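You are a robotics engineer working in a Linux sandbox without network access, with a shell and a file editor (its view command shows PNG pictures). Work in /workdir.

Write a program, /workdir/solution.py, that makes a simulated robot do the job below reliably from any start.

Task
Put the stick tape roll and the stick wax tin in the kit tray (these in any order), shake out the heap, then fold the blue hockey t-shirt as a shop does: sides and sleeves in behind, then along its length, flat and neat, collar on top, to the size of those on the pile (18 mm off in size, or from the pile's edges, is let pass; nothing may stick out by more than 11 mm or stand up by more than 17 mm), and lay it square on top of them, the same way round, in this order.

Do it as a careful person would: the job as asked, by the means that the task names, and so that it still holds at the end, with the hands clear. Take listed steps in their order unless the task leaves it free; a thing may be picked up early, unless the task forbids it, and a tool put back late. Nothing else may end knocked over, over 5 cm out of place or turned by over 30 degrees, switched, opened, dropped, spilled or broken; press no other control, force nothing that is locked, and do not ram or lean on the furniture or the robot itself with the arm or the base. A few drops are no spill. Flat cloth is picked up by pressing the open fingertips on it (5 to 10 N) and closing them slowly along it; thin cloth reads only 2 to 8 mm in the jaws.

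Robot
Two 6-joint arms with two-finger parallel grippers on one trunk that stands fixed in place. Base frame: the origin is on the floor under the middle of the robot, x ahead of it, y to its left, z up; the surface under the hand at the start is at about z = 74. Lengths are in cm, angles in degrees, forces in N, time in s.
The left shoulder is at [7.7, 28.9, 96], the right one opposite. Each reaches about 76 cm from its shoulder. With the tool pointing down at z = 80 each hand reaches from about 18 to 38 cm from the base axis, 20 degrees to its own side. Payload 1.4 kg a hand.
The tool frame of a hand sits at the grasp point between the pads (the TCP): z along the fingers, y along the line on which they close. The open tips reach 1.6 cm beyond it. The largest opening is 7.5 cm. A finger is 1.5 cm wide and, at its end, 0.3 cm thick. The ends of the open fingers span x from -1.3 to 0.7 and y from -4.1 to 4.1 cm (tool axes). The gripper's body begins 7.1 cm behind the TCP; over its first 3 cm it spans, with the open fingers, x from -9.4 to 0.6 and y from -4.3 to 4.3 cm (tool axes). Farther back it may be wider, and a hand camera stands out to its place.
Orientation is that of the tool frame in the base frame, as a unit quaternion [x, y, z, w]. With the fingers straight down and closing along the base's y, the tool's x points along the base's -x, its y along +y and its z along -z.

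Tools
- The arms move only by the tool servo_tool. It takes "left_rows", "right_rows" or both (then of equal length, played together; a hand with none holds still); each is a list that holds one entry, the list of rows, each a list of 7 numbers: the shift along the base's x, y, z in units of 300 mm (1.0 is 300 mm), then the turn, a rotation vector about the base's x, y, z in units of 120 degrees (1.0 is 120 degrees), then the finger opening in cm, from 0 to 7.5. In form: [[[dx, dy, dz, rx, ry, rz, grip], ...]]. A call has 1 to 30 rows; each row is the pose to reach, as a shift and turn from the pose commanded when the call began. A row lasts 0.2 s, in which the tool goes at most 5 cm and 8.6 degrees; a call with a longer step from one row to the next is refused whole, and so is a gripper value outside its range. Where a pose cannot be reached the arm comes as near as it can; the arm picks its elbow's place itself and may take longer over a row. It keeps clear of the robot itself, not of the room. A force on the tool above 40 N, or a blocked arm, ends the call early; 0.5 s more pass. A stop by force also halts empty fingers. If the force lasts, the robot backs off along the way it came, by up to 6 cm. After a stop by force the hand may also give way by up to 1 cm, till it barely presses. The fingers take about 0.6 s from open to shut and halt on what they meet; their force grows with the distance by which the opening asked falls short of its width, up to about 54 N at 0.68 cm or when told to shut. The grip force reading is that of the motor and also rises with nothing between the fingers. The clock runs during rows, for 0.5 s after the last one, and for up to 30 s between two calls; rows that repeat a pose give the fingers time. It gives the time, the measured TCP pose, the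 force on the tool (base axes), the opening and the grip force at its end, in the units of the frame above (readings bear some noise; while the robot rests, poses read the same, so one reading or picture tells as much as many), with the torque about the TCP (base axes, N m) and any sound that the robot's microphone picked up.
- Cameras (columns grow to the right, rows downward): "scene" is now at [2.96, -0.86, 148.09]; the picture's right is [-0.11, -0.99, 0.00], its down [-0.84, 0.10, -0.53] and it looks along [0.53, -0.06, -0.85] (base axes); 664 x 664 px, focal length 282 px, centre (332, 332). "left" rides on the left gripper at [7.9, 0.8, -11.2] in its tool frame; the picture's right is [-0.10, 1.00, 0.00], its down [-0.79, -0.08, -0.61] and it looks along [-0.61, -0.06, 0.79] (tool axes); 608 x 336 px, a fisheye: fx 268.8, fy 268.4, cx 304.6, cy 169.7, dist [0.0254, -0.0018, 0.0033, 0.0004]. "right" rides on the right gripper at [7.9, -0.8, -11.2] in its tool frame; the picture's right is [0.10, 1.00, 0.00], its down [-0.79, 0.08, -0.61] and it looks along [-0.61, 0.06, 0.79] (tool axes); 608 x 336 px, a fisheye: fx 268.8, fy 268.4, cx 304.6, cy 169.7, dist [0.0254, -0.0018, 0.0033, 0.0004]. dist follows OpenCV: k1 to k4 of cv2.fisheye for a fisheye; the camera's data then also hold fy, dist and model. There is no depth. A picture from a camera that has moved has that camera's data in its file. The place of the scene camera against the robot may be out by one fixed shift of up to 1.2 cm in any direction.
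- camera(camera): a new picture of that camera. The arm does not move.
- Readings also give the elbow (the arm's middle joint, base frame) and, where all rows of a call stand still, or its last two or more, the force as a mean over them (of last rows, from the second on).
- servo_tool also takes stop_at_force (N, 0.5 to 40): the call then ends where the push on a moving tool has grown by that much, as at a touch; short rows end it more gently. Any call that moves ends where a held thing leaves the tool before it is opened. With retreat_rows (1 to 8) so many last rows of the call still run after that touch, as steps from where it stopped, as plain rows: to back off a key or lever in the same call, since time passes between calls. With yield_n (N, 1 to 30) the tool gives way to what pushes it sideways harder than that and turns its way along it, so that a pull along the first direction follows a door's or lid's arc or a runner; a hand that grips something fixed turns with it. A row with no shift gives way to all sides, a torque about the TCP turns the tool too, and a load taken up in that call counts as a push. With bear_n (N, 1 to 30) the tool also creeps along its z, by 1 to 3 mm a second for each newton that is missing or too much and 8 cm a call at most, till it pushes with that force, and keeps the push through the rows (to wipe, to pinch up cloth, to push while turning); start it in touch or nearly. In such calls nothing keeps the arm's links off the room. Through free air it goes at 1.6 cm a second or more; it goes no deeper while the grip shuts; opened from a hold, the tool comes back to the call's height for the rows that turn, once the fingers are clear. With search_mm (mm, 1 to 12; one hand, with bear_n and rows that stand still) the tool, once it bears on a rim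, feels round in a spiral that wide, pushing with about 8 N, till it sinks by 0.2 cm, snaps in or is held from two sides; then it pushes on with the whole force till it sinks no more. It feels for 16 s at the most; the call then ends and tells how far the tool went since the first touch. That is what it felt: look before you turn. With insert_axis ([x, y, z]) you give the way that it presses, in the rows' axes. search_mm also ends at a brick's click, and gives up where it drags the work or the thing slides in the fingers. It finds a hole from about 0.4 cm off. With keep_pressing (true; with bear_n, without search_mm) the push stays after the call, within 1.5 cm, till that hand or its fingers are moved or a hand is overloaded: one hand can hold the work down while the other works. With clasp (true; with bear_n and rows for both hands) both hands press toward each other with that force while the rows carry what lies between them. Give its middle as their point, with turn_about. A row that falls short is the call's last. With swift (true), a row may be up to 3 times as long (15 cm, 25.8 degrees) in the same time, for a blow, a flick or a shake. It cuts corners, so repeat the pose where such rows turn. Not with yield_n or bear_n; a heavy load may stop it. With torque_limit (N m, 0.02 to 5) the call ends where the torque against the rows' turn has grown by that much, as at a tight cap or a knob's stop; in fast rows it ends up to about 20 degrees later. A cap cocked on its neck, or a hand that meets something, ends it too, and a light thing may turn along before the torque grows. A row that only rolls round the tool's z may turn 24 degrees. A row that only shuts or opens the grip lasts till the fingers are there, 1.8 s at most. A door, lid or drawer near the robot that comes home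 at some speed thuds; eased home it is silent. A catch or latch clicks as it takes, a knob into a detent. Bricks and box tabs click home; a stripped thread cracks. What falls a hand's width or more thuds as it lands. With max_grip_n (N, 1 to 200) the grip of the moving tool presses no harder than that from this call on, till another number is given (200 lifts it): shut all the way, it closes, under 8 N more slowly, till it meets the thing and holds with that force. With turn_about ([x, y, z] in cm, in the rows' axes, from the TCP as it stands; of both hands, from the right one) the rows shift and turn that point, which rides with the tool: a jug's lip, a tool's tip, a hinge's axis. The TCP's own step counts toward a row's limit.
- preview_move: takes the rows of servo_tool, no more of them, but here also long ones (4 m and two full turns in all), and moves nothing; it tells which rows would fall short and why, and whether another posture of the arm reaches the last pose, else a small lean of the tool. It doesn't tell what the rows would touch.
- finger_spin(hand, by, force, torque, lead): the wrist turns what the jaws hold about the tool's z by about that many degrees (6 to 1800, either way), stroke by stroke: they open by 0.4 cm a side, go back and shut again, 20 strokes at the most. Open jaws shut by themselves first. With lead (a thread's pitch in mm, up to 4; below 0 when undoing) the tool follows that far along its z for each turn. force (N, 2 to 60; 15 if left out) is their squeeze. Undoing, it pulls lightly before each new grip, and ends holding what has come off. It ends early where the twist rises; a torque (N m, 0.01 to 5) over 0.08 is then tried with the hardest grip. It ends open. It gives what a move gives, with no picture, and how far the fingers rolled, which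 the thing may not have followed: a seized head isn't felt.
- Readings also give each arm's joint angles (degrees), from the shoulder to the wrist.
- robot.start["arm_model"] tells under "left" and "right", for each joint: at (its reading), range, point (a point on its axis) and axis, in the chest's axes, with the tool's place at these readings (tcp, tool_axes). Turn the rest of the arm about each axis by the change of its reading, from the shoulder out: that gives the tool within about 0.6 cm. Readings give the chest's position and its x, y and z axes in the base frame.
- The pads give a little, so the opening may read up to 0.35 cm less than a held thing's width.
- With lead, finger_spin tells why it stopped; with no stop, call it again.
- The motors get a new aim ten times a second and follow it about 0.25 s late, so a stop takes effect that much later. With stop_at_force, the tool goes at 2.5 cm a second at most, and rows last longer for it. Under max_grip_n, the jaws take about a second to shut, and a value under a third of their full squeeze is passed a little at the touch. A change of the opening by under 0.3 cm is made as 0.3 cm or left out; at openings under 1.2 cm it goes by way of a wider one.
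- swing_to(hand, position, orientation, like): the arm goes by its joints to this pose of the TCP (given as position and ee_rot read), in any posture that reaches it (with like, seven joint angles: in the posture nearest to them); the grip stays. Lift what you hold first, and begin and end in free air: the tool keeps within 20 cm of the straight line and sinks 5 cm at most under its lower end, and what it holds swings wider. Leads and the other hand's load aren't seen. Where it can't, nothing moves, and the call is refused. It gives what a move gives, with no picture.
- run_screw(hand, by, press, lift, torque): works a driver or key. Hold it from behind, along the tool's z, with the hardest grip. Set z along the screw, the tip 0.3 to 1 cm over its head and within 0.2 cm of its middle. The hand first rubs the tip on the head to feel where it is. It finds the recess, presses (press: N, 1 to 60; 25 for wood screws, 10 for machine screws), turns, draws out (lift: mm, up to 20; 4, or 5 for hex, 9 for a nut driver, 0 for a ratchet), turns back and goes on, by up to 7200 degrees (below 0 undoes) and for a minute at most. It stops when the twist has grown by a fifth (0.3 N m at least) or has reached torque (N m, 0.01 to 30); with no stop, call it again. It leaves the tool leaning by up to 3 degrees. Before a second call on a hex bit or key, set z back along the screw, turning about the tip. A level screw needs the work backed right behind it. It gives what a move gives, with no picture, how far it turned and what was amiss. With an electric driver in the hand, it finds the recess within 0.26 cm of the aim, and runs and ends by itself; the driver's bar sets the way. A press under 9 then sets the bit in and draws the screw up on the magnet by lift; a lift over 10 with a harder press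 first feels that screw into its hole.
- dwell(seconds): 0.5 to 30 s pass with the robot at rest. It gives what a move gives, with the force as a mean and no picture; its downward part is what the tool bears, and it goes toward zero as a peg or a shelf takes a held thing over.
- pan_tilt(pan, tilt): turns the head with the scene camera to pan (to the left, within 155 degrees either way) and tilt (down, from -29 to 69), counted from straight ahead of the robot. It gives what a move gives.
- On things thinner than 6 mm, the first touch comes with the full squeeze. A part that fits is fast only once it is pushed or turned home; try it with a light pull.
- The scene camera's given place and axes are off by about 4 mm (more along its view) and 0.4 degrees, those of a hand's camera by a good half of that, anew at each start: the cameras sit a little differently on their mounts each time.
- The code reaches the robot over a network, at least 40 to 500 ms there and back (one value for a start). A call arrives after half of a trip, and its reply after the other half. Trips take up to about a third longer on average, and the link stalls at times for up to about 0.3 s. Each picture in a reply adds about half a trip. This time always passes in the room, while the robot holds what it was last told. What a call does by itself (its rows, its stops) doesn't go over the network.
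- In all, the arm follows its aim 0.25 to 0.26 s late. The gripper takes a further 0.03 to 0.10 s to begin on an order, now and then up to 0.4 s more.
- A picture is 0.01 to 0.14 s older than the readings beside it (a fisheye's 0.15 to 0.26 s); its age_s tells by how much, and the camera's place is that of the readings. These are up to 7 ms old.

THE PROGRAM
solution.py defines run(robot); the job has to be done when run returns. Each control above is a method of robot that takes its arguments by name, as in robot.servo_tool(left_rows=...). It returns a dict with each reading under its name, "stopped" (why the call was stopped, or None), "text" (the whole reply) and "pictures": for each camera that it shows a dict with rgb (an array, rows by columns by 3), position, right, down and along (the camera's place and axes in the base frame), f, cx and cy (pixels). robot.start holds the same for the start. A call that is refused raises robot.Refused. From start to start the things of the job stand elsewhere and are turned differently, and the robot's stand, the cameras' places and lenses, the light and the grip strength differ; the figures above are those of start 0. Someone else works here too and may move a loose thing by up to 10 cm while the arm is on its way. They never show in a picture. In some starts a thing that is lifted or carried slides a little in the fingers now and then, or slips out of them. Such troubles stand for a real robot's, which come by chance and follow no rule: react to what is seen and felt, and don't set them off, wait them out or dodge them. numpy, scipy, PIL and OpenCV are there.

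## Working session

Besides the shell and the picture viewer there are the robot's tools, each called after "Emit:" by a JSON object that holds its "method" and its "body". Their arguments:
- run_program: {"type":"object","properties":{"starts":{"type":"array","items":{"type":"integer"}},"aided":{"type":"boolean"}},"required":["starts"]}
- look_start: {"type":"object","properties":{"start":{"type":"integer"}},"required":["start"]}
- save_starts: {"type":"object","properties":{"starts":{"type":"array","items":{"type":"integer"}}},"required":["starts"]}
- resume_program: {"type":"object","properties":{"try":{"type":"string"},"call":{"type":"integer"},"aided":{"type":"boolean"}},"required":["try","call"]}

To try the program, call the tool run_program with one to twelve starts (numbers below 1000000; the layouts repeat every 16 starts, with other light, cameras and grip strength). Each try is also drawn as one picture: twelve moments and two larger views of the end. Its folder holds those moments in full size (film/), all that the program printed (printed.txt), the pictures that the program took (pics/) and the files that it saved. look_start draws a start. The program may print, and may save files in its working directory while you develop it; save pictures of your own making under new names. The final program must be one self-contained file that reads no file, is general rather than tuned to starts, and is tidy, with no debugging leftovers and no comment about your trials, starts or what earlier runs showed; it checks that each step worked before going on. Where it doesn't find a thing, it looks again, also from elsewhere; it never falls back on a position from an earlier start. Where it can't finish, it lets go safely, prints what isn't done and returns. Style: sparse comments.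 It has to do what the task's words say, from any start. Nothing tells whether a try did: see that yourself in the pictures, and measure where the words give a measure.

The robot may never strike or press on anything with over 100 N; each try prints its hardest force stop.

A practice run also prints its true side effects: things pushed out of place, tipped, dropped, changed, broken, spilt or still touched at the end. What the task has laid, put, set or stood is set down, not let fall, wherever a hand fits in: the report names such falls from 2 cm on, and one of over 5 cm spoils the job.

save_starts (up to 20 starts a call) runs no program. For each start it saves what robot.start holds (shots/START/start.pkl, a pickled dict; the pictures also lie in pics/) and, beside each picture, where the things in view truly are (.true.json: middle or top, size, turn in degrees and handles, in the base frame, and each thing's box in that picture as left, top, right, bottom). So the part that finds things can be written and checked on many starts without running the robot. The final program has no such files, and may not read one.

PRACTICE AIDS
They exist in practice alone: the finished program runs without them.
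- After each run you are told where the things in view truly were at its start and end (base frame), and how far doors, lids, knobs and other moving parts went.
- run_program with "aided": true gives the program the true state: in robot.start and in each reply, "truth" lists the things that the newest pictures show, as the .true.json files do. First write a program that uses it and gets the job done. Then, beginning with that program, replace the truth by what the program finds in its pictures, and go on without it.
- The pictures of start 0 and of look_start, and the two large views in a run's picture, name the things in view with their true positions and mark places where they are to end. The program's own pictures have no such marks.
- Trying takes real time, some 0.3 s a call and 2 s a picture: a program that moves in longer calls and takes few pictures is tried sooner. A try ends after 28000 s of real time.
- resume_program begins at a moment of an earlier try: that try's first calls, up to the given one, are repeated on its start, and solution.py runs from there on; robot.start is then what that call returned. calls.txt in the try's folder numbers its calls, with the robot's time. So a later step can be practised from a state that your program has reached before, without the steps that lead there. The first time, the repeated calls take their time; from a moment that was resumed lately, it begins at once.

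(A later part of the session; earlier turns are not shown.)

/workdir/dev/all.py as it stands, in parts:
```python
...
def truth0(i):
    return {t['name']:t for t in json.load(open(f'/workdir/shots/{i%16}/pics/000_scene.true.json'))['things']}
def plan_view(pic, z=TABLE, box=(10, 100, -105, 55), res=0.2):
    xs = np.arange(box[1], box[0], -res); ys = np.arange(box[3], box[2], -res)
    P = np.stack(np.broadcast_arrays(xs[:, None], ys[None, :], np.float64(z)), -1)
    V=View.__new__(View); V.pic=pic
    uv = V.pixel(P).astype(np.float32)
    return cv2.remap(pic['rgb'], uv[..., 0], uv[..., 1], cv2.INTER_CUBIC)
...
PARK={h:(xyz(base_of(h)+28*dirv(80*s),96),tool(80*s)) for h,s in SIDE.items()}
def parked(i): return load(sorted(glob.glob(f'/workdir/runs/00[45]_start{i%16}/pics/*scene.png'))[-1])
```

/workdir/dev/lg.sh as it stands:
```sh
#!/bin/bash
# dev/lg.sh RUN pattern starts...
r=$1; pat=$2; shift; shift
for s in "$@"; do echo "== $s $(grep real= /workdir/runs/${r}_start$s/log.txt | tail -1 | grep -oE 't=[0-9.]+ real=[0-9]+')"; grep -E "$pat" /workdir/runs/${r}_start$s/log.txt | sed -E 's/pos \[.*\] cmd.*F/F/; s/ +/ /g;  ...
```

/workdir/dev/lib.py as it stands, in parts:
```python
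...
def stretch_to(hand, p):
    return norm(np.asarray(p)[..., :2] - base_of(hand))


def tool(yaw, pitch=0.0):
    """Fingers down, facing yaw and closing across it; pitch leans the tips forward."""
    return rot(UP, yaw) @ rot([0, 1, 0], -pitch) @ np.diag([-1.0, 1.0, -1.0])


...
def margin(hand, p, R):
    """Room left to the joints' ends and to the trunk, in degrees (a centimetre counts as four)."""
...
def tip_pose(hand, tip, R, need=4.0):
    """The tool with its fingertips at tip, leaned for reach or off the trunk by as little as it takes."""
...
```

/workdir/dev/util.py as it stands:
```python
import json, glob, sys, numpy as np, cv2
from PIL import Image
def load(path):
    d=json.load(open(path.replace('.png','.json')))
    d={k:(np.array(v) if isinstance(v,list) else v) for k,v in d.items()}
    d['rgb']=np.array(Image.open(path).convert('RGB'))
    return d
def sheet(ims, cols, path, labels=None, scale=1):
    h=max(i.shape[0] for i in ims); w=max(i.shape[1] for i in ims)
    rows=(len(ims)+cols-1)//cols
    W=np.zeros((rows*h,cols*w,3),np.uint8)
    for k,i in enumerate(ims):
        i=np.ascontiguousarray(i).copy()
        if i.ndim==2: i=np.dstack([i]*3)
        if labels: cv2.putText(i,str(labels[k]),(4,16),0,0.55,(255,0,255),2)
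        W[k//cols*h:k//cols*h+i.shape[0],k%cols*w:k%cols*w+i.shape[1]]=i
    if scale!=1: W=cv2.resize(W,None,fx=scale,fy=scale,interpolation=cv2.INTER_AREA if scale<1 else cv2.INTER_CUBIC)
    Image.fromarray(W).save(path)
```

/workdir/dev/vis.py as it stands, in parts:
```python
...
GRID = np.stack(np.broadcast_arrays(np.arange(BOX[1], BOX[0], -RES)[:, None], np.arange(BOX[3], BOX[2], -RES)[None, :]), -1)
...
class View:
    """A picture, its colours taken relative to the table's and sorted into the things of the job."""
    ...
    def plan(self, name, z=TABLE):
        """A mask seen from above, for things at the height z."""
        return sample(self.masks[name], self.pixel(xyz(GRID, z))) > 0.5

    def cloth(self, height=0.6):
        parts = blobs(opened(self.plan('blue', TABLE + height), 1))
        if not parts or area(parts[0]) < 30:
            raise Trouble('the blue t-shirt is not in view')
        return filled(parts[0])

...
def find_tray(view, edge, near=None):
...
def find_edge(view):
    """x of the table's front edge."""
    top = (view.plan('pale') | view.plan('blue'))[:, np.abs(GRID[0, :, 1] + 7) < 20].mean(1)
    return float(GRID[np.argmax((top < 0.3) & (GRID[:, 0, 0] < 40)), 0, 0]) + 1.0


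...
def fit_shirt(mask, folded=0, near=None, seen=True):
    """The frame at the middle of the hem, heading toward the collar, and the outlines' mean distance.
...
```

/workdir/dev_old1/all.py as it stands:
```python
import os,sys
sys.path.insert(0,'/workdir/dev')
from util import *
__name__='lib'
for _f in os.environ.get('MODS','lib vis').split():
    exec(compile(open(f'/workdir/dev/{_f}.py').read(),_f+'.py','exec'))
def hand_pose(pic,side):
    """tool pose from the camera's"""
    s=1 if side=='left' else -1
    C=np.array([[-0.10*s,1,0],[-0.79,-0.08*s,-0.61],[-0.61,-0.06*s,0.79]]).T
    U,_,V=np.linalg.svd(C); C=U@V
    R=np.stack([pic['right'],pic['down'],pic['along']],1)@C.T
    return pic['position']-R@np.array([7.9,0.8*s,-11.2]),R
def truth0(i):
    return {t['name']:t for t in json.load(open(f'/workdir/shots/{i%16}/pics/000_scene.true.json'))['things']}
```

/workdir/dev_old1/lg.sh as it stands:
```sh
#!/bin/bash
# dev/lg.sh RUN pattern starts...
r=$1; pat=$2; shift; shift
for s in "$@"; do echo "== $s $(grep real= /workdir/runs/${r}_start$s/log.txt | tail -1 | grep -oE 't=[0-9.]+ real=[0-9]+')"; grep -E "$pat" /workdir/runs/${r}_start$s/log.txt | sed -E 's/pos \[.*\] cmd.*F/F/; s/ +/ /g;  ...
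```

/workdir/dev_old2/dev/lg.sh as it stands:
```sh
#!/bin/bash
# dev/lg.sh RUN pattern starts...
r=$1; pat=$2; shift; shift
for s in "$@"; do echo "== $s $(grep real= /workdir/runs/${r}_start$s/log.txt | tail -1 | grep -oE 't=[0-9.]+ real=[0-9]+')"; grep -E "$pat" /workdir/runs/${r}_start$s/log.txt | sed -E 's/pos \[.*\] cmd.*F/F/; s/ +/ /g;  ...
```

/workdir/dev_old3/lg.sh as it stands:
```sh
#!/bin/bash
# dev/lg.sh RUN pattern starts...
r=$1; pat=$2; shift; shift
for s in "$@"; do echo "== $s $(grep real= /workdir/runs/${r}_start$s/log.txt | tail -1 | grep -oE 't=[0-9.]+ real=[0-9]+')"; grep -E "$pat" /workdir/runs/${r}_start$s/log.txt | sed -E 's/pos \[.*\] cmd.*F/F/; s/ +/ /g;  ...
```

View /workdir/start0/pics/000_scene.png

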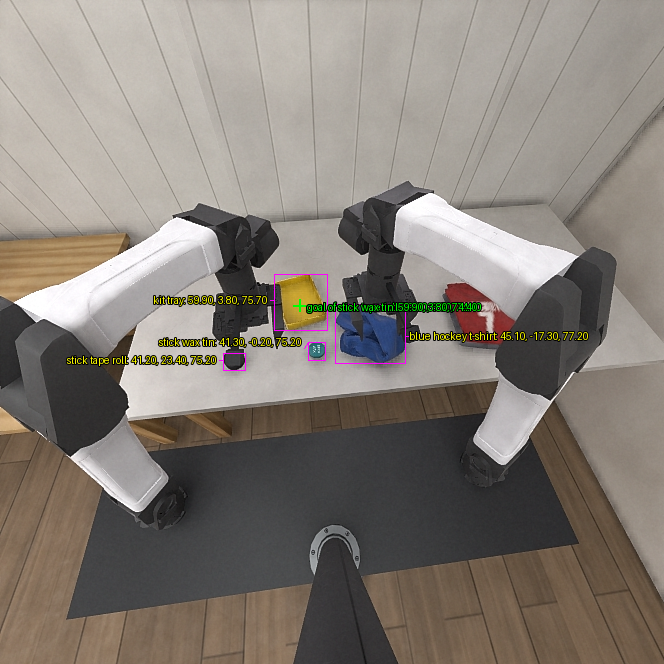

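```bash
cd /workdir; W=200 dev/lg.sh 021 'PTS (sides|laid|taut)|TAUT|SIDE|LAID|MARK' 10 7 2 3 8 | head -120; for s in 10 7 2 3 8; do ls runs/021_start$s/pics | grep scene.png | tr '\n' ' '; echo; done; python3 - <<'E'
import json
print(json.load(open('/workdir/runs/021_start10/pics/'+sorted(__import__('os').listdir('/workdir/runs/021_start10/pics'))[10].replace('.png','.json'))))
E
```

```text
== 10 t=362.2 real=3762
MARK shake_out 52
 PTS sides t=68 hR(49.8,-18.4,74.2) hL(41.5,-17.7,74.5) sL(38.6,-12.7,74.1) sR(51.4,-25.4,74.1) nk(32.4,-23.6,74.9) top 82.8
MARK shake_out 71
 PTS sides t=112 hR(45.6,-34.9,75.2) hL(42.2,-48.4,74.4) sL(41.2,-68.4,85.2) sR(37.7,-49.3,77.7) nk(34.1,-64.1,79.9) top 85.6
 PTS taut t=199 hR(49.1,-38.4,114.7) hL(54.6,-19.6,106.5) sL(48.1,14.3,121.3) sR(52.0,-22.6,88.5) nk(50.7,2.6,100.3) top 122.9
TAUT 53.15 stopped in row 11 (right hand): the force on the tool changed by as much as was asked; the commanded pose now lies on the row's line, as far along as the tool got 0.28 0.43
 PTS sides t=210 hR(21.9,-47.9,72.1) hL(40.1,-26.9,75.6) sL(23.7,5.2,78.7) sR(56.2,-32.5,74.3) nk(45.9,-6.0,75.3) top 79.2
MARK shake_out 113
 PTS sides t=216 hR(21.9,-47.9,72.1) hL(40.1,-26.9,75.6) sL(23.5,6.0,75.3) sR(56.2,-32.5,74.3) nk(45.9,-6.2,75.6) top 78.4
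 PTS taut t=262 hR(48.7,-26.8,84.2) hL(49.2,6.4,87.7) sL(48.4,14.7,121.0) sR(51.2,-38.0,120.4) nk(52.4,-11.4,112.8) top 122.1
TAUT 53.32 stopped in row 10 (right hand): the force on the tool changed by as much as was asked; the commanded pose now lies on the row's line, as far along as the tool got 0.34 0.31
 PTS sides t=272 hR(54.5,-39.8,74.2) hL(56.1,-5.6,75.3) sL(24.5,4.9,79.2) sR(21.0,-45.4,72.0) nk(31.8,-19.4,74.7) top 79.7
MARK shake_out 142
 PTS sides t=279 hR(54.3,-39.8,74.2) hL(56.1,-5.6,75.2) sL(24.0,5.9,75.3) sR(21.0,-45.1,71.6) nk(31.7,-19.2,74.6) top 76.8
 PTS taut t=337 hR(49.8,18.0,120.0) hL(46.6,-8.7,104.1) sL(51.0,-41.7,118.3) sR(46.5,-0.6,91.1) nk(48.4,-27.1,100.2) top 121.5
TAUT 60.67 None 0.28 0.37
 PTS sides t=348 hR(24.1,4.8,78.1) hL(34.9,-21.8,74.2) sL(21.7,-50.4,69.8) sR(49.0,-14.0,74.1) nk(36.9,-39.8,74.2) top 79.2
SIDE [24.2 4.8] [ 48.8 -13.5] kept True
 PTS taut t=373 hR(42.5,-6.8,125.5) hL(42.4,-8.5,94.1) sL(42.7,-34.7,82.7) sR(44.4,-46.3,132.4) nk(45.4,-46.7,105.5) top 132.9
TAUT 40.43 None 0.28 0.22
 PTS laid t=380 hR(24.2,-9.4,85.6) hL(45.8,-9.2,74.8) sL(60.0,-37.1,74.3) sR(25.8,-46.7,96.0) nk(35.1,-48.8,74.2) top 97.8
LAID [ 47.2 -10. ] -134.0 misfit 1.43 print 0.75 low [np.float64(11.83), np.float64(22.06)]
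 PTS taut t=390 hR(41.7,-6.6,124.5) hL(40.5,-8.5,93.2) sL(43.3,-34.1,82.2) sR(44.3,-46.6,131.6) nk(43.1,-46.9,104.9) top 132.3
TAUT 40.96 None 0.25 0.22
 PTS laid t=396 hR(24.4,-8.9,85.0) hL(45.6,-9.6,74.3) sL(60.4,-39.0,74.3) sR(26.0,-47.9,96.4) nk(35.4,-50.5,74.3) top 98.3
LAID [ 47. -13.9] -134.0 misfit 1.60 print 0.75 low [np.float64(11.83), np.float64(22.06)]
MARK shake_out 190
== 7 t=373.7 real=4032
MARK shake_out 58
 PTS sides t=64 hR(24.7,-30.6,74.2) hL(26.5,5.8,74.2) sL(65.5,13.1,74.3) sR(62.8,-41.7,74.3) nk(73.9,-14.7,74.2) top 74.7
SIDE [ 26.8 -29.8] [ 63. -41.] kept False
 PTS taut t=97 hR(44.4,10.0,122.3) hL(42.1,11.2,89.4) sL(47.0,-14.0,81.9) sR(44.3,-26.9,130.2) nk(44.7,-22.7,104.2) top 131.3
TAUT 40.06 None 0.24 0.18
 PTS laid t=101 hR(24.9,8.6,83.6) hL(48.7,13.8,74.2) sL(61.7,-14.8,74.6) sR(24.8,-26.6,94.8) nk(36.6,-26.5,74.2) top 96.9
LAID [29.2 19.1] -82.0 misfit 0.94 print 0.0 low [np.float64(10.26), np.float64(21.04)]
 PTS taut t=110 hR(44.7,10.2,122.4) hL(44.0,10.8,89.7) sL(47.9,-14.9,82.3) sR(44.6,-26.7,130.9) nk(44.6,-23.5,104.7) top 131.9
TAUT 40.38 None 0.21 0.18
 PTS laid t=114 hR(25.1,8.5,83.4) hL(49.5,12.7,74.2) sL(54.0,-16.7,74.1) sR(25.4,-26.6,95.3) nk(36.8,-24.6,74.2) top 97.2
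LAID [28.2 18.6] -81.5 misfit 1.14 print 0.0 low [np.float64(10.26), np.float64(21.04)]
MARK shake_out 88
 PTS sides t=123 hR(25.3,7.7,76.8) hL(49.5,12.7,74.2) sL(53.9,-16.6,74.1) sR(21.1,-21.3,61.9) nk(37.1,-24.8,74.2) top 77.7
 PTS taut t=204 hR(47.1,14.5,117.5) hL(48.7,-4.8,105.9) sL(48.9,-38.1,117.2) sR(50.2,-0.1,91.6) nk(52.8,-25.6,101.5) top 122.2
TAUT 52.07 stopped in row 11 (left hand): the force on the tool changed by as much as was asked; the commanded pose now lies on the row's line, as far along as the tool got 0.3 0.3
 PTS sides t=214 hR(22.4,22.6,79.3) hL(34.9,4.4,74.1) sL(21.6,-26.1,69.7) sR(53.7,9.1,74.1) nk(43.0,-16.8,74.2) top 80.5
SIDE [25.5 25.8] [54.5 11. ] kept True
 PTS taut t=236 hR(44.5,14.3,122.5) hL(43.4,11.9,99.6) sL(40.6,-14.0,83.1) sR(44.2,-27.7,130.1) nk(44.4,-22.6,103.8) top 131.4
TAUT 40.57 None 0.27 0.18
 PTS laid t=240 hR(25.3,12.7,84.6) hL(38.6,13.8,74.2) sL(43.0,-15.9,74.6) sR(24.7,-28.1,94.1) nk(34.9,-27.8,74.2) top 96.2
LAID [28.4 18.4] -88.0 misfit 1.21 print 0.0 low [np.float64(10.26), np.float64(21.04)]
 PTS taut t=250 hR(44.6,14.2,122.4) hL(44.0,13.4,99.7) sL(38.5,-13.2,83.5) sR(44.3,-27.9,130.4) nk(44.6,-22.9,104.1) top 131.6
TAUT 40.64 None 0.27 0.15
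 PTS laid t=254 hR(25.3,12.9,84.8) hL(38.9,14.2,74.2) sL(58.0,-15.6,74.5) sR(24.7,-27.9,94.1) nk(34.6,-27.8,74.2) top 96.2
LAID [27.2 17.1] -80.5 misfit 0.82 print 0.31 low [np.float64(10.26), np.float64(21.04)]
MARK shake_out 149
 PTS sides t=262 hR(20.9,8.0,61.4) hL(38.9,14.2,74.2) sL(57.9,-15.6,74.5) sR(19.7,-21.3,59.7) nk(34.4,-27.9,74.2) top 76.8
SIDE [42.2 15.8] [ 60. -13.] kept False
 PTS taut t=292 hR(45.6,9.2,91.8) hL(45.0,12.0,120.2) sL(44.9,-28.8,131.8) sR(43.1,-12.5,83.5) nk(42.4,-26.2,104.8) top 132.8
TAUT 40.29 None 0.21 0.24
 PTS laid t=296 hR(46.6,12.9,75.5) hL(25.0,10.5,82.4) sL(26.2,-28.6,94.7) sR(52.3,-12.9,74.1) nk(34.1,-29.5,74.2) top 96.7
LAID [33.2 20.2] -91.5 misfit 0.77 print 21.25 low [np.float64(10.26), np.float64(21.04)]
MARK shake_out 172
 PTS sides t=304 hR(47.8,13.2,75.5) hL(25.4,10.1,74.6) sL(22.7,-28.2,76.0) sR(52.3,-12.9,74.1) nk(34.2,-29.6,74.2) top 77.5
 PTS taut t=386 hR(51.9,-33.8,116.1) hL(54.2,-17.6,104.7) sL(48.6,12.6,119.6) sR(52.1,-20.4,96.6) nk(48.7,6.2,107.3) top 124.4
TAUT 49.59 stopped in row 9 (right hand): the force on the tool changed by as much as was asked; the commanded pose now lies on the row's line, as far along as the tool got 0.39 0.3
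 PTS sides t=396 hR(26.7,-23.1,75.3) hL(40.5,-10.0,75.0) sL(25.2,21.6,78.2) sR(45.7,-12.1,74.5) nk(36.1,15.0,74.4) top 81.0
MARK shake_out 214
== 2 t=410.4 real=3961
MARK fold_first_side 52
MARK fold_first_side 62
MARK fold_second_side 86
MARK shake_out 127
 PTS sides t=194 hR(33.5,-16.1,74.2) hL(23.3,-0.1,76.2) sL(56.7,-9.2,75.3) sR(60.3,-0.3,76.7) nk(67.9,-4.9,74.2) top 77.8
 PTS taut t=269 hR(47.9,-15.5,95.0) hL(48.3,-36.9,116.4) sL(53.1,-12.9,97.3) sR(48.6,4.7,107.6) nk(49.4,10.3,113.0) top 121.0
TAUT 51.65 stopped in row 10 (left hand): the force on the tool changed by as much as was asked; the commanded pose now lies on the row's line, as far along as the tool got 0.35 0.23
 PTS sides t=279 hR(42.8,-8.0,74.2) hL(24.4,-24.9,74.7) sL(44.3,-1.3,74.4) sR(29.8,15.4,74.1) nk(27.1,21.4,74.8) top 80.1
MARK shake_out 168
 PTS sides t=284 hR(42.8,-8.0,74.2) hL(24.4,-24.9,74.7) sL(44.3,-1.3,74.4) sR(29.8,15.4,74.1) nk(27.1,21.1,74.5) top 79.7
MARK shake_out 194
 PTS sides t=339 hR(42.0,12.5,78.0) hL(36.9,35.7,74.2) sL(34.7,10.3,74.1) sR(38.5,-14.0,75.3) nk(38.7,-3.8,74.8) top 80.5
 PTS taut t=390 hR(53.2,-4.9,104.0) hL(49.2,14.9,114.7) sL(48.6,2.5,90.3) sR(51.7,-40.9,119.0) nk(49.5,-25.0,95.2) top 120.6
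TAUT 58.47 None 0.2 0.35
 PTS sides t=400 hR(39.2,1.2,76.0) hL(25.5,19.8,76.4) sL(51.0,5.4,74.2) sR(20.8,-27.6,75.7) nk(41.0,-19.9,74.7) top 80.1
SIDE [24.5 20.3] [50.5 6.2] kept True
 PTS taut t=421 hR(43.9,-9.0,98.7) hL(44.7,-5.2,123.0) sL(44.8,-42.6,130.4) sR(43.7,-29.5,79.7) nk(43.7,-44.7,103.8) top 131.0
TAUT 40.29 None 0.2 0.2
 PTS laid t=427 hR(41.3,-4.2,74.5) hL(26.5,-5.5,86.8) sL(25.6,-41.9,96.1) sR(60.0,-34.1,74.2) nk(34.3,-46.8,75.4) top 97.7
LAID [27.9 0.9] -82.0 misfit 0.88 print 36.06 low [np.float64(11.83), np.float64(22.06)]
MARK shake_out 237
== 3 t=351.1 real=3606
MARK fold_first_side 47
MARK fold_first_side 56
MARK shake_out 73
 PTS sides t=95 hR(26.2,-33.1,74.2) hL(30.8,2.0,75.0) sL(62.6,6.8,74.1) sR(63.3,-44.8,74.2) nk(74.0,-17.7,74.2) top 76.9
SIDE [ 26.5 -33.5] [ 62. -46.] kept False
 PTS taut t=127 hR(42.3,1.4,120.8) hL(33.5,-1.5,94.8) sL(47.1,-26.2,81.8) sR(44.2,-39.3,131.3) nk(43.2,-34.5,104.5) top 131.9
TAUT 40.42 None 0.13 0.21
 PTS laid t=131 hR(22.7,0.4,84.7) hL(35.4,-0.8,74.2) sL(61.2,-29.4,74.6) sR(24.8,-39.2,94.9) nk(34.7,-39.9,74.2) top 97.6
LAID [29.2 3.9] -81.25 misfit 0.91 print 1.44 low [np.float64(11.83), np.float64(22.06)]
 PTS taut t=140 hR(41.7,1.4,121.2) hL(34.1,-1.7,94.2) sL(44.7,-27.6,81.6) sR(44.2,-39.3,131.1) nk(43.8,-34.1,104.6) top 131.9
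TAUT 40.6 None 0.11 0.21
 PTS laid t=144 hR(22.7,-0.2,84.7) hL(38.1,-0.3,74.2) sL(61.1,-31.1,74.5) sR(25.0,-39.3,95.2) nk(34.2,-40.7,74.2) top 97.8
LAID [27.4 1.2] -78.0 misfit 1.00 print 1.19 low [np.float64(11.83), np.float64(22.06)]
MARK shake_out 103
 PTS sides t=152 hR(22.0,-0.3,71.2) hL(38.1,-0.2,74.2) sL(61.0,-31.1,74.6) sR(21.6,-29.6,59.4) nk(34.2,-40.9,74.2) top 77.1
SIDE [37.8 2. ] [ 61.5 -31. ] kept False
 PTS taut t=207 hR(43.6,-3.7,100.3) hL(44.8,-1.3,119.6) sL(47.0,-37.6,133.4) sR(39.8,-25.0,86.2) nk(43.3,-40.8,109.2) top 133.7
TAUT 40.06 None 0.19 0.27
 PTS laid t=211 hR(38.8,-5.8,74.2) hL(26.6,-4.0,80.2) sL(28.7,-37.9,95.0) sR(55.7,-27.2,74.4) nk(31.6,-41.7,76.0) top 98.1
LAID [23.2 3.4] -80.0 misfit 1.48 print 0.62 low [np.float64(11.83), np.float64(22.06)]
 PTS taut t=220 hR(45.0,-2.9,99.6) hL(44.1,-1.4,119.0) sL(47.1,-38.3,132.7) sR(42.2,-26.0,85.8) nk(43.9,-41.1,109.4) top 133.7
TAUT 40.43 None 0.17 0.25
 PTS laid t=224 hR(42.2,-2.1,74.2) hL(27.7,-5.6,77.9) sL(28.5,-38.3,94.5) sR(55.8,-27.4,74.5) nk(31.4,-41.6,75.7) top 98.0
LAID [22.9 3.5] -80.25 misfit 1.45 print 0.69 low [np.float64(11.83), np.float64(22.06)]
MARK shake_out 146
 PTS sides t=232 hR(42.3,-2.1,74.2) hL(27.1,-4.7,74.8) sL(19.6,-34.3,56.7) sR(55.6,-27.4,74.5) nk(31.0,-41.8,74.2) top 78.1
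 PTS taut t=305 hR(49.1,-37.5,116.4) hL(47.0,-12.8,101.7) sL(49.3,14.7,118.1) sR(53.6,-17.5,100.8) nk(51.6,7.1,115.2) top 123.8
TAUT 50.74 stopped in row 10 (right hand): the force on the tool changed by as much as was asked; the commanded pose now lies on the row's line, as far along as the tool got 0.36 0.19
 PTS sides t=315 hR(23.0,-31.1,74.2) hL(37.3,-8.5,74.2) sL(24.1,18.7,77.8) sR(44.4,-12.2,74.4) nk(31.4,13.1,75.0) top 81.1
MARK shake_out 187
000_scene.png 004_scene.png 006_scene.png 009_scene.png 012_scene.png 013_scene.png 014_scene.png 015_scene.png 027_scene.png 034_scene.png 035_scene.png 036_scene.png 037_scene.png 049_scene.png 057_scene.png 058_scene.png 059_scene.png 060_scene.png 061_scene.png 073_scene.png 085_scene.png 086_scene.png 098_scene.png 114_scene.png 125_scene.png 131_scene.png 135_scene.png 136_scene.png 146_scene.png 156_scene.png 162_scene.png 166_scene.png 167_scene.png 177_scene.png 187_scene.png 193_scene.png 203_scene.png 206_scene.png 210_scene.png 213_scene.png 217_scene.png 
000_scene.png 004_scene.png 006_scene.png 007_scene.png 008_scene.png 009_scene.png 010_scene.png 016_scene.png 017_scene.png 018_scene.png 019_scene.png 034_scene.png 041_scene.png 042_scene.png 043_scene.png 044_scene.png 056_scene.png 063_scene.png 064_scene.png 065_scene.png 066_scene.png 067_scene.png 087_scene.png 090_scene.png 095_scene.png 098_scene.png 103_scene.png 104_scene.png 116_scene.png 132_scene.png 143_scene.png 149_scene.png 159_scene.png 162_scene.png 166_scene.png 169_scene.png 173_scene.png 174_scene.png 191_scene.png 194_scene.png 198_scene.png 199_scene.png 209_scene.png 223_scene.png 233_scene.png 239_scene.png 243_scene.png 
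000_scene.png 003_scene.png 005_scene.png 008_scene.png 011_scene.png 012_scene.png 013_scene.png 014_scene.png 026_scene.png 033_scene.png 034_scene.png 035_scene.png 036_scene.png 048_scene.png 055_scene.png 056_scene.png 057_scene.png 058_scene.png 071_scene.png 088_scene.png 090_scene.png 100_scene.png 138_scene.png 147_scene.png 148_scene.png 159_scene.png 173_scene.png 183_scene.png 189_scene.png 193_scene.png 194_scene.png 204_scene.png 221_scene.png 222_scene.png 232_scene.png 244_scene.png 250_scene.png 259_scene.png 262_scene.png 266_scene.png 
000_scene.png 003_scene.png 005_scene.png 006_scene.png 007_scene.png 008_scene.png 009_scene.png 021_scene.png 028_scene.png 029_scene.png 030_scene.png 031_scene.png 043_scene.png 050_scene.png 051_scene.png 052_scene.png 053_scene.png 064_scene.png 086_scene.png 087_scene.png 106_scene.png 109_scene.png 114_scene.png 117_scene.png 121_scene.png 122_scene.png 154_scene.png 157_scene.png 161_scene.png 164_scene.png 168_scene.png 169_scene.png 179_scene.png 192_scene.png 202_scene.png 208_scene.png 212_scene.png 213_scene.png 223_scene.png 233_scene.png 239_scene.png 243_scene.png 246_scene.png 248_scene.png 250_scene.png 252_scene.png 254_scene.png 
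000_scene.png 003_scene.png 005_scene.png 006_scene.png 007_scene.png 008_scene.png 009_scene.png 010_scene.png 011_scene.png 012_scene.png 013_scene.png 025_scene.png 033_scene.png 034_scene.png 035_scene.png 036_scene.png 037_scene.png 038_scene.png 039_scene.png 040_scene.png 041_scene.png 042_scene.png 043_scene.png 044_scene.png 045_scene.png 046_scene.png 047_scene.png 048_scene.png 049_scene.png 050_scene.png 051_scene.png 052_scene.png 053_scene.png 054_scene.png 055_scene.png 056_scene.png 057_scene.png 058_scene.png 059_scene.png 060_scene.png 061_scene.png 073_scene.png 090_scene.png 102_scene.png 109_scene.png 120_scene.png 123_scene.png 127_scene.png 128_scene.png 145_scene.png 148_scene.png 152_scene.png 155_scene.png 158_scene.png 167_scene.png 168_scene.png 185_scene.png 188_scene.png 192_scene.png 193_scene.png 209_scene.png 212_scene.png 215_scene.png 224_scene.png 
{'position': [2.97, -2.45, 148.46], 'right': [-0.3077, -0.9515, 0.0], 'down': [-0.7804, 0.2524, -0.572], 'along': [0.5443, -0.176, -0.8202], 'f': 262.6, 'cx': 332.0, 'cy': 332.0, 'age_s': 0.039}
```

```bash
cd /workdir; R=runs/021_start; RES=0.25 BOX="(12,80,-62,38)" FLOW=1 python3 dev/show.py 4 ${R}10/pics/{131,162,203,217}_scene.png ${R}7/pics/{149,239}_scene.png ${R}2/pics/{189,250}_scene.png ${R}3/pics/{208,252}_scene.png ${R}8/pics/{120,123}_scene.png
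```

```text
(no output)
```

View /workdir/v/a.png

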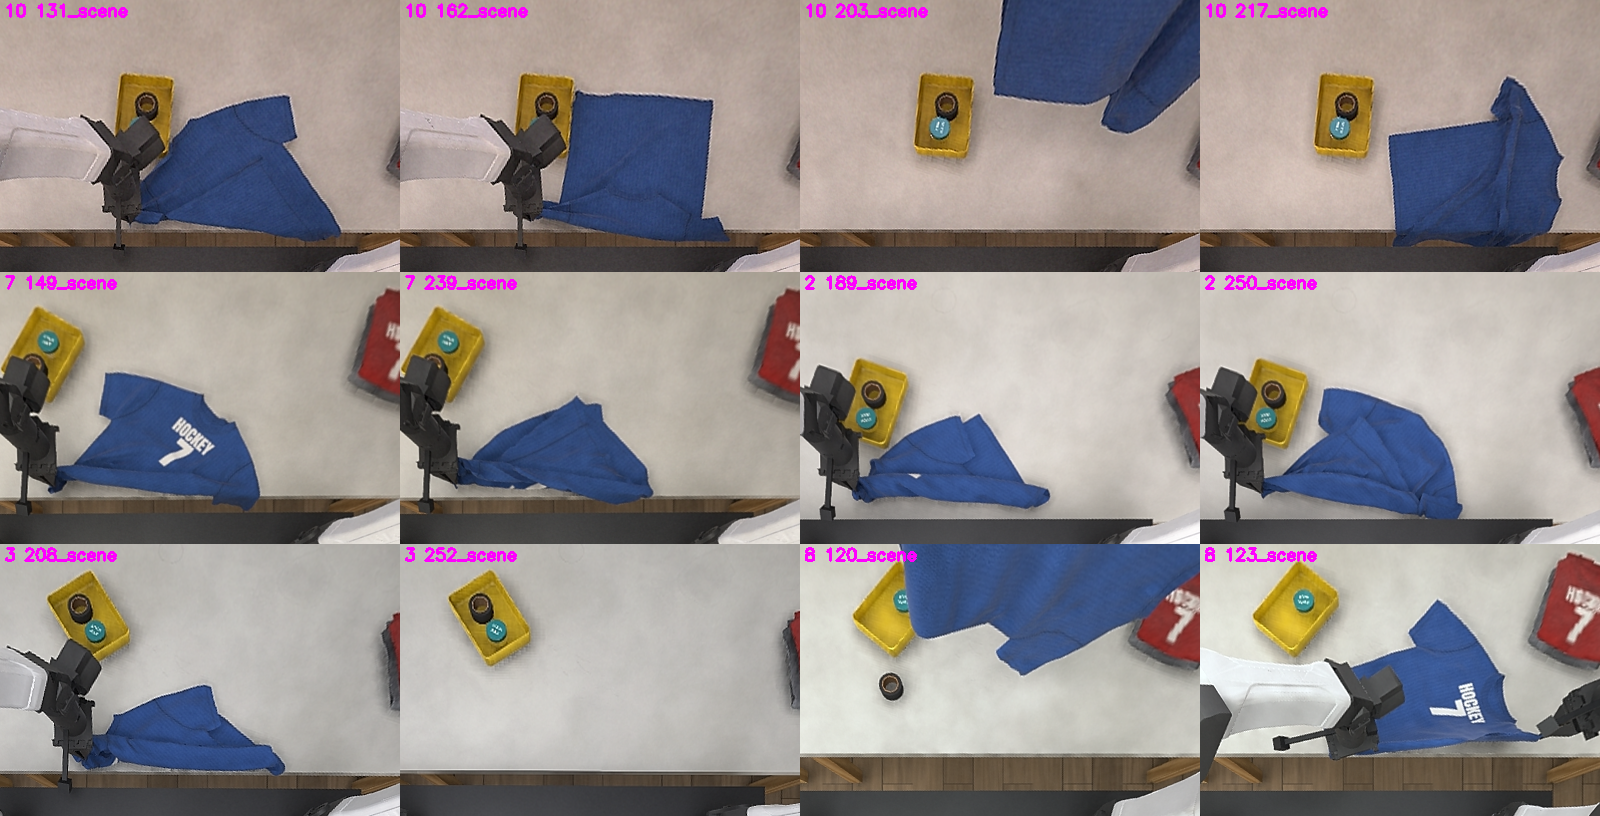

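```bash
cd /workdir; grep -h '!' runs/021_start*/log.txt | sed -E 's/[0-9.]+/N/g' | cut -c1-170 | sort | uniq -c | sort -rn | head; W=170 dev/lg.sh 021 'flap|first|OBLONG|^ \[|place|room' 4 12 | head -70; python3 - <<'E'
exec(open('/workdir/dev/all.py').read())
import pickle
print(pickle.load(open('/workdir/shots/1/start.pkl','rb'))['text'][:300])
for i in range(16):
    T=truth0(i); V=View(parked(i),arms=PARK); E=find_edge(V); m=V.cloth(0.4); F,r=fit_shirt(m)
    top=(V.plan('pale'))[(GRID[:,0,0]>45)&(GRID[:,0,0]<70)].mean(0); ys=GRID[0,:,1]
    end=ys[np.argmax(top>0.6)]
    s=f"{i} E{E:.0f} end{end:.0f} tray {T['kit tray']['centre'][:2]} {T['kit tray']['yaw']} tape {T['stick tape roll']['centre'][:2]} tin {T['stick wax tin']['centre'][:2]}"
    if r<1:
        c=F(33.2,23.1); s+=f" F {F.o} {F.yaw:.0f} cuff {c} L{stretch_to('left',c):.1f} R{stretch_to('right',c):.1f}"
    else: s+=f" heap {GRID[m].mean(0)}"
    print(s)
for h in (54,48,40,30,20):
    for x in range(84,60,-1):
        p,R=tip_pose('left',np.array([x,14,74.+h]),tool(-10))
        if margin('left',p,R)>=3.9: print(h,x,R[:,2]); break
E
```

```text
      7    ! stopped in row N (right hand): the force on the tool changed by as much as was asked; the commanded pose now lies on the row's line, as far along as the tool got []
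      4    ! stopped in row N (left hand): the force on the tool changed by as much as was asked; the commanded pose now lies on the row's line, as far along as the tool got []
      3    ! stopped in row N (left hand): the held thing left the tool; the commanded pose is now the measured one []
      2    ! None [('left hand out of reach, approached as far as the arm can', 'row N (row N: the arm is stretched; short by N cm and N degrees)')]
      1    ! stopped in row N (right hand): the force on the tool passed its limit at N N (the readings are from after the stop); the commanded pose is now the measured one []
== 4 t=270.1 real=2738
MARK fold_first_side 52
room [-2.2 -5.9] 16.14 2.53
OBLONG [ 26. -23.6] 0.54 44.48 print 2.12 
 [[-17.4 -17.4 -17.2 -17.7 -17.8 -23. -25.6 -24.8 -17.9]
 [ 18.1 17.8 17.6 17.3 17. 21.2 23.9 26.2 19.6]] [[35.5 35.3 34.8 35. 34.8 44.3 49.5 51. 37.5]]
MARK fold_first_side 61
room [0. 0.] 0.0 0.0
place [25.5 -2.5] -1.0 6.82 (14, np.float64(4.25))
 flap left held 2.05 15.52 flap 5.4 wide -0.08 hem 2.9
 flap right held 33.82 21.93 flap 10.05 wide 0.58 hem 2.9
 flap left held 2.05 15.52 flap 5.2 wide 0.12 hem 2.3
 flap right held 33.82 21.93 flap 10.5 wide 0.13 hem 2.3
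OBLONG [25.7 -5.1] -10.27 43.94 print 0.5 
 [[-15.1 -14.8 -14.4 -14.1 -13.9 -13.6 -19.2 -21.2 -18.7]
 [ 13.8 14.4 15. 15.4 15.6 16.1 17.1 18.7 19.1]] [[29. 29.2 29.4 29.4 29.5 29.8 36.3 39.9 37.9]]
 first [10.5 10.6 10.9 11.1 11.4 11.5 11.7 11.8 11.6 11.5 12.3 12.8 13.4 14. 13.4 7.1] {'left': np.float64(8.29), 'right': np.float64(8.1)}
 flap left held 6.02 15.34 flap 6.5 wide -0.96 hem 6.0
 flap right held 33.82 21.93 flap 12.0 wide 0.33 hem 6.0
 flap left held 6.02 15.34 flap 4.95 wide 0.59 hem 6.65
 flap right held 33.82 21.93 flap 12.2 wide 0.13 hem 6.65
OBLONG [26.2 -3.4] -0.91 43.76 print 0.19 
 [[ -9.3 -9.2 -9.4 -9.6 -9.8 -10.2 -10.4 -10.8 -11.2]
 [ 9.2 9.6 9.6 9.7 9.5 9.1 10.4 11.2 11.5]] [[18.5 18.8 19. 19.3 19.3 19.3 20.8 22. 22.8]]
OBLONG [25.5 -4. ] 1.88 34.14 print 0.0 
 [[ -9.4 -9.5 -9.9 -10.2 -10.3 -10.7 -10.8 -11.2 -11.3]
 [ 10.1 9.8 9.7 9.6 9.4 10.3 11.2 11.6 11.5]] [[19.5 19.3 19.5 19.8 19.8 21. 22. 22.8 22.8]]
OBLONG [48.5 -1. ] 179.95 23.48 print 61.94 
 [[-10.2 -10.7 -10.9 -11.2 -11.9 -12.2 -12.2 -11.9 -9.4]
 [ 11. 11.1 10.8 11.1 11.1 11.3 11.3 11.3 11.6]] [[21.3 21.7 21.8 22.3 23. 23.5 23.5 23.3 21. ]]
 [[-10.2 -10.7 -10.9 -11.2 -11.9 -12.2 -12.2 -11.9 -9.4]
 [ 11.1 11.1 10.8 11.1 11.1 11.3 11.3 11.3 11.6]]
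== 12 t=248.0 real=2679
MARK fold_first_side 52
room [-2.2 -5.9] 37.61 2.53
OBLONG [ 25.5 -24.1] 2.41 45.81 print 1.44 
 [[-16.9 -17.3 -17.7 -17.7 -17.3 -22.5 -24.9 -23.8 -15. ]
 [ 18.9 18.2 17.8 17.4 16.9 16.3 22.6 24.7 20.3]] [[35.8 35.5 35.5 35. 34.3 38.8 47.5 48.5 35.3]]
MARK fold_first_side 61
room [0. 0.] 0.15 0.15
place [27. -5.] -3.0 23.11 (18, np.float64(5.66))
 flap left held 2.05 15.52 flap 5.0 wide 0.32 hem 4.75
 flap right held 33.82 21.93 flap 9.15 wide 1.48 hem 4.75
 flap left held 2.05 15.52 flap 4.9 wide 0.42 hem 2.3
 flap right held 33.82 21.93 flap 11.3 wide -0.67 hem 2.3
OBLONG [25.7 -8.9] -10.83 45.25 print 0.81 
 [[-14.8 -14.7 -14.4 -13.8 -13.5 -13.2 -19. -21.2 -17.4]
 [ 13.5 14.3 14.6 15.5 16. 15.6 16.9 17.7 18.3]] [[28.3 29. 29.1 29.3 29.5 28.8 35.8 38.8 35.6]]
 first [ 9.8 10.1 10.3 10.6 10.7 11. 11.4 11.5 11.6 11. 11.5 12. 12.4 12.5 12.8 8.2] {'left': np.float64(8.79), 'right': np.float64(8.1)}
 flap left held 5.68 16.15 flap 6.0 wide -0.15 hem 5.9
 flap right held 33.82 21.93 flap 10.8 wide 1.53 hem 5.9
 flap left held 5.68 16.15 flap 6.65 wide -0.8 hem 5.45
 flap right held 33.82 21.93 flap 10.8 wide 1.53 hem 5.45
OBLONG [27.3 -7.4] 8.6 47.26 print 0.19 
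 [[-10. -9.8 -9.6 -9.5 -9.3 -9.2 -9.4 -9.9 -10.3]
 [ 9.7 9.8 9.4 9.8 9.6 9.3 9. 9.9 10.2]] [[19.7 19.6 19. 19.4 18.9 18.5 18.4 19.8 20.6]]
OBLONG [26.2 -7.6] 7.41 33.79 print 0.0 
 [[-10.2 -10.1 -10.1 -10. -9.7 -9.9 -10.1 -10. -10.4]
 [ 9.8 10.1 10.1 10.2 10.3 10.3 10.2 10. 9.8]] [[20. 20.2 20.2 20.2 20. 20.2 20.3 20. 20.2]]
OBLONG [48.3 -4.9] 190.48 23.84 print 64.69 
 [[-10.5 -10.5 -10.9 -11. -11.1 -11.2 -11.3 -11. -9.4]
 [ 10.8 10.7 10.8 10.8 10.9 11. 11. 10.7 10.2]] [[21.3 21.2 21.7 21.8 22. 22.2 22.4 21.6 19.7]]
 [[-10.5 -10.6 -10.9 -11. -11. -11.2 -11.3 -10.9 -9.5]
 [ 11. 10.6 10.7 10.8 10.9 11. 10.9 10.7 10.3]]
clock: 0.0
left_position: [34.99, 48.89, 95.08]
left_ee_rot: [-0.005, 1.0, 0.004, 0.001]
left_ft_force: [-0.1, -0.3, 0.5]
left_moment: [0.04, 0.0, -0.02]
left_width: 7.5
left_grasp_force: 0.0
left_joint angles: [-29.5, 24.7, 0.0, 81.1, 73.9, 90.4, -28.8]
left_elbow: [17.4, 36.4, 120.0]
right_positio
0 E29 end54 tray [59.9, 3.8] -76.0 tape [41.2, 23.4] tin [41.3, -0.2] heap [ 47.4 -17.7]Traceback (most recent call last):
  File "<stdin>", line 8, in <module>
KeyError: 'kit tray'
```

```bash
cd /workdir; grep -n -E 'tape|TROUBLE|seen' runs/021_start14/log.txt | head -24 | cut -c1-200; ls runs/021_start14/pics | grep png | head -50 | tr '\n' ' '
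```

```text
2:things [61.6  7.6] {'tape roll': array([27.1, 53.9]), 'wax tin': array([ 37. , -11.5])}
3:tape roll left [27.1 53.9] [3. 0.] take [ 0.4  0.4 -0.8] put [ 0.5 -0.2 -0.8]
4:TROUBLE the tape roll is not where it was
5:things [61.5  7.7] {'tape roll': array([27.1, 54. ]), 'wax tin': array([ 37. , -11.5])}
7:  seen [-0.1  1.3] miss [-0.   1.3 -2.6]
8:  seen [-0.1  1.5] miss [ 0.   0.1 -0.1]
12:things [61.5  7.7] {'tape roll': array([27.1, 53.8]), 'wax tin': array([65.1,  9. ])}
13:tape roll left [27.1 53.8] [-3.5  0. ] take [ 0.2  0.3 -0.9] put [ 0.3 -0.1 -0.9]
14:TROUBLE the tape roll is not where it was
15:things [61.6  7.7] {'tape roll': array([27.1, 54. ]), 'wax tin': array([65.1,  9. ])}
16:tape roll left [27.1 54. ] [-3.5  0. ] take [ 0.2  0.3 -0.9] put [ 0.3 -0.1 -0.9]
17:TROUBLE the tape roll is not where it was
18:things [61.6  7.7] {'tape roll': array([27.1, 53.9]), 'wax tin': array([65.1,  9. ])}
19:tape roll left [27.1 53.9] [-3.5  0. ] take [ 0.2  0.3 -0.9] put [ 0.3 -0.1 -0.9]
20:TROUBLE the tape roll is not where it was
21:things [61.5  7.7] {'tape roll': array([34.5,  4.4]), 'wax tin': array([65.1,  9. ])}
22:tape roll left [34.5  4.4] [-3.5  0. ] take [ 0.3 -0.2 -0.9] put [ 0.3 -0.1 -0.9]
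23:  seen [-0.5  0.7] miss [-0.2 -0.7 -2.6]
24:  seen [-0.4  0.6] miss [ 0.1 -0.1 -0.1]
28:things [61.6  7.7] {'tape roll': array([27.1, 53.8]), 'wax tin': array([65.1,  9. ])}
29:tape roll left [27.1 53.8] [-3.5  0. ] take [ 0.2  0.3 -0.9] put [ 0.3 -0.1 -0.9]
30:TROUBLE the tape roll is not where it was
31:things [61.5  7.7] {'tape roll': array([27.1, 53.9]), 'wax tin': array([65.1,  9. ])}
32:tape roll left [27.1 53.9] [-3.5  0. ] take [ 0.2  0.3 -0.9] put [ 0.3 -0.1 -0.9]
000_left.png 000_right.png 000_scene.png 004_scene.png 006_scene.png 009_scene.png 012_scene.png 013_scene.png 014_scene.png 015_scene.png 018_left.png 021_scene.png 022_scene.png 023_scene.png 024_scene.png 028_left.png 032_left.png 037_scene.png 045_scene.png 046_scene.png 047_scene.png 048_scene.png 051_left.png 054_scene.png 055_scene.png 056_scene.png 057_scene.png 060_left.png 063_scene.png 064_scene.png 065_scene.png 066_scene.png 069_left.png 072_scene.png 073_scene.png 074_scene.png 075_scene.png 079_left.png 082_left.png 087_scene.png 094_scene.png 095_scene.png 096_scene.png 097_scene.png 100_left.png 102_scene.png 103_scene.png 104_scene.png 105_scene.png 108_left.png 
```

```bash
cd /workdir; python3 - <<'E'
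exec(open('/workdir/dev/all.py').read())
for i in range(16):
    T=truth0(i); V=View(parked(i),arms=PARK); E=find_edge(V); m=V.cloth(0.4); F,r=fit_shirt(m); tr=find_tray(V,E)
    top=(V.plan('pale'))[(GRID[:,0,0]>E+3)&(GRID[:,0,0]<75)].mean(0); ys=GRID[0,:,1]
    end=ys[np.argmax(top>0.5)]
    far=GRID[np.argmax(V.plan('pale')[:,200:300].mean(1)>0.5),0,0]
    s=f"{i} E{E:.0f} end{end:.0f} tray {tr.o} {tr.yaw:.0f} "+' '.join(f"{k[-4:]} {T[k]['centre'][:2]}" for k in T if 'stick' in k)
    if r<1:
        c=F(33.2,23.1); s+=f" F {F.o} {F.yaw:.0f} cuff {c} L{stretch_to('left',c):.1f} R{stretch_to('right',c):.1f}"
    else: s+=f" heap {GRID[m].mean(0)}"
    print(s)
for h in (54,48,40,30,20):
    for x in range(84,60,-1):
        p,R=tip_pose('left',np.array([x,14,74.+h]),tool(-10))
        if margin('left',p,R)>=3.9: print(h,x,R[:,2]); break
sheet([plan_view(parked(i),box=(10,105,-100,70),res=0.45) for i in range(16)],4,'/workdir/v/a.png',list(range(16)))
E
```

```text
0 E29 end54 tray [61.3  3.1] 13 roll [41.2, 23.4]  tin [41.3, -0.2] heap [ 47.4 -17.7]
1 E24 end50 tray [61.5 11.3] 28 roll [41.0, 16.4]  tin [39.8, 4.1] F [ 27.1 -28.6] 0 cuff [60.3 -5.5] L64.9 R59.6
2 E19 end60 tray [46.2 19.6] -18 roll [30.1, 26.8]  tin [28.3, 17.9] F [ 22.6 -17.7] 0 cuff [55.8  5.4] L55.5 R61.1
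3 E24 end54 tray [60.2 15.4] 32 roll [32.9, 15.5]  tin [42.6, 18.5] F [ 28.5 -22.8] -1 cuff [62.2 -0.4] L63.9 R63.5
4 E24 end60 tray [53.9 18. ] -14 roll [44.8, 32.4]  tin [27.9, 17.0] F [ 25.9 -17.1] -2 cuff [59.9  4.9] L59.4 R64.2
5 E29 end46 tray [70.3  4. ] -30 roll [50.2, 4.6]  tin [43.4, -5.6] heap [ 47.5 -25.7]
6 E28 end51 tray [64.7 15. ] 10 roll [49.2, 11.0]  tin [37.7, -5.5] heap [ 48.4 -19. ]
7 E24 end60 tray [58.1 26.6] -30 roll [38.3, 30.4]  tin [33.3, 20.3] F [ 26.8 -11.5] -2 cuff [60.9 10.2] L58.3 R68.1
8 E28 end56 tray [62.6 13.6] -39 roll [44.0, 14.1]  tin [42.2, 5.3] heap [ 46.8 -16.6]
9 E24 end60 tray [59.9 26.3] -22 roll [30.9, 19.3]  tin [38.6, 11.0] F [ 25.9 -15.1] -4 cuff [60.6  5.8] L59.7 R65.3
10 E23 end50 tray [50.  2.] -5 roll [42.3, 22.6]  tin [31.0, -3.3] heap [ 43.5 -21.3]
11 E24 end54 tray [56.5 17.4] -17 roll [37.1, 20.5]  tin [30.3, 7.7] F [ 25.3 -21.3] -2 cuff [59.1  1. ] L60.5 R61.4
12 E23 end60 tray [48.6 12.4] 4 roll [33.7, 25.4]  tin [34.7, 11.7] F [ 25.9 -16.7] -2 cuff [59.8  5.2] L59.3 R64.3
13 E28 end55 tray [66.8 11.3] 27 roll [35.9, 17.8]  tin [40.8, 4.1] heap [ 47.1 -17.8]
14 E28 end46 tray [61.6  7.8] -14 roll [34.3, 3.5]  tin [36.8, -12.4] heap [ 47.7 -24.4]
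15 E19 end45 tray [44.2 10.8] 4 roll [26.6, -3.1]  tin [40.5, -6.0] F [ 18.9 -32. ] -2 cuff [ 52.9 -10.2] L61.8 R51.0
54 68 [ 1.  -0.2  0.1]
48 73 [ 1.  -0.2  0. ]
40 78 [ 1.  -0.2  0.1]
30 81 [ 1.  -0.2 -0. ]
20 82 [ 1.  -0.2 -0.1]
```

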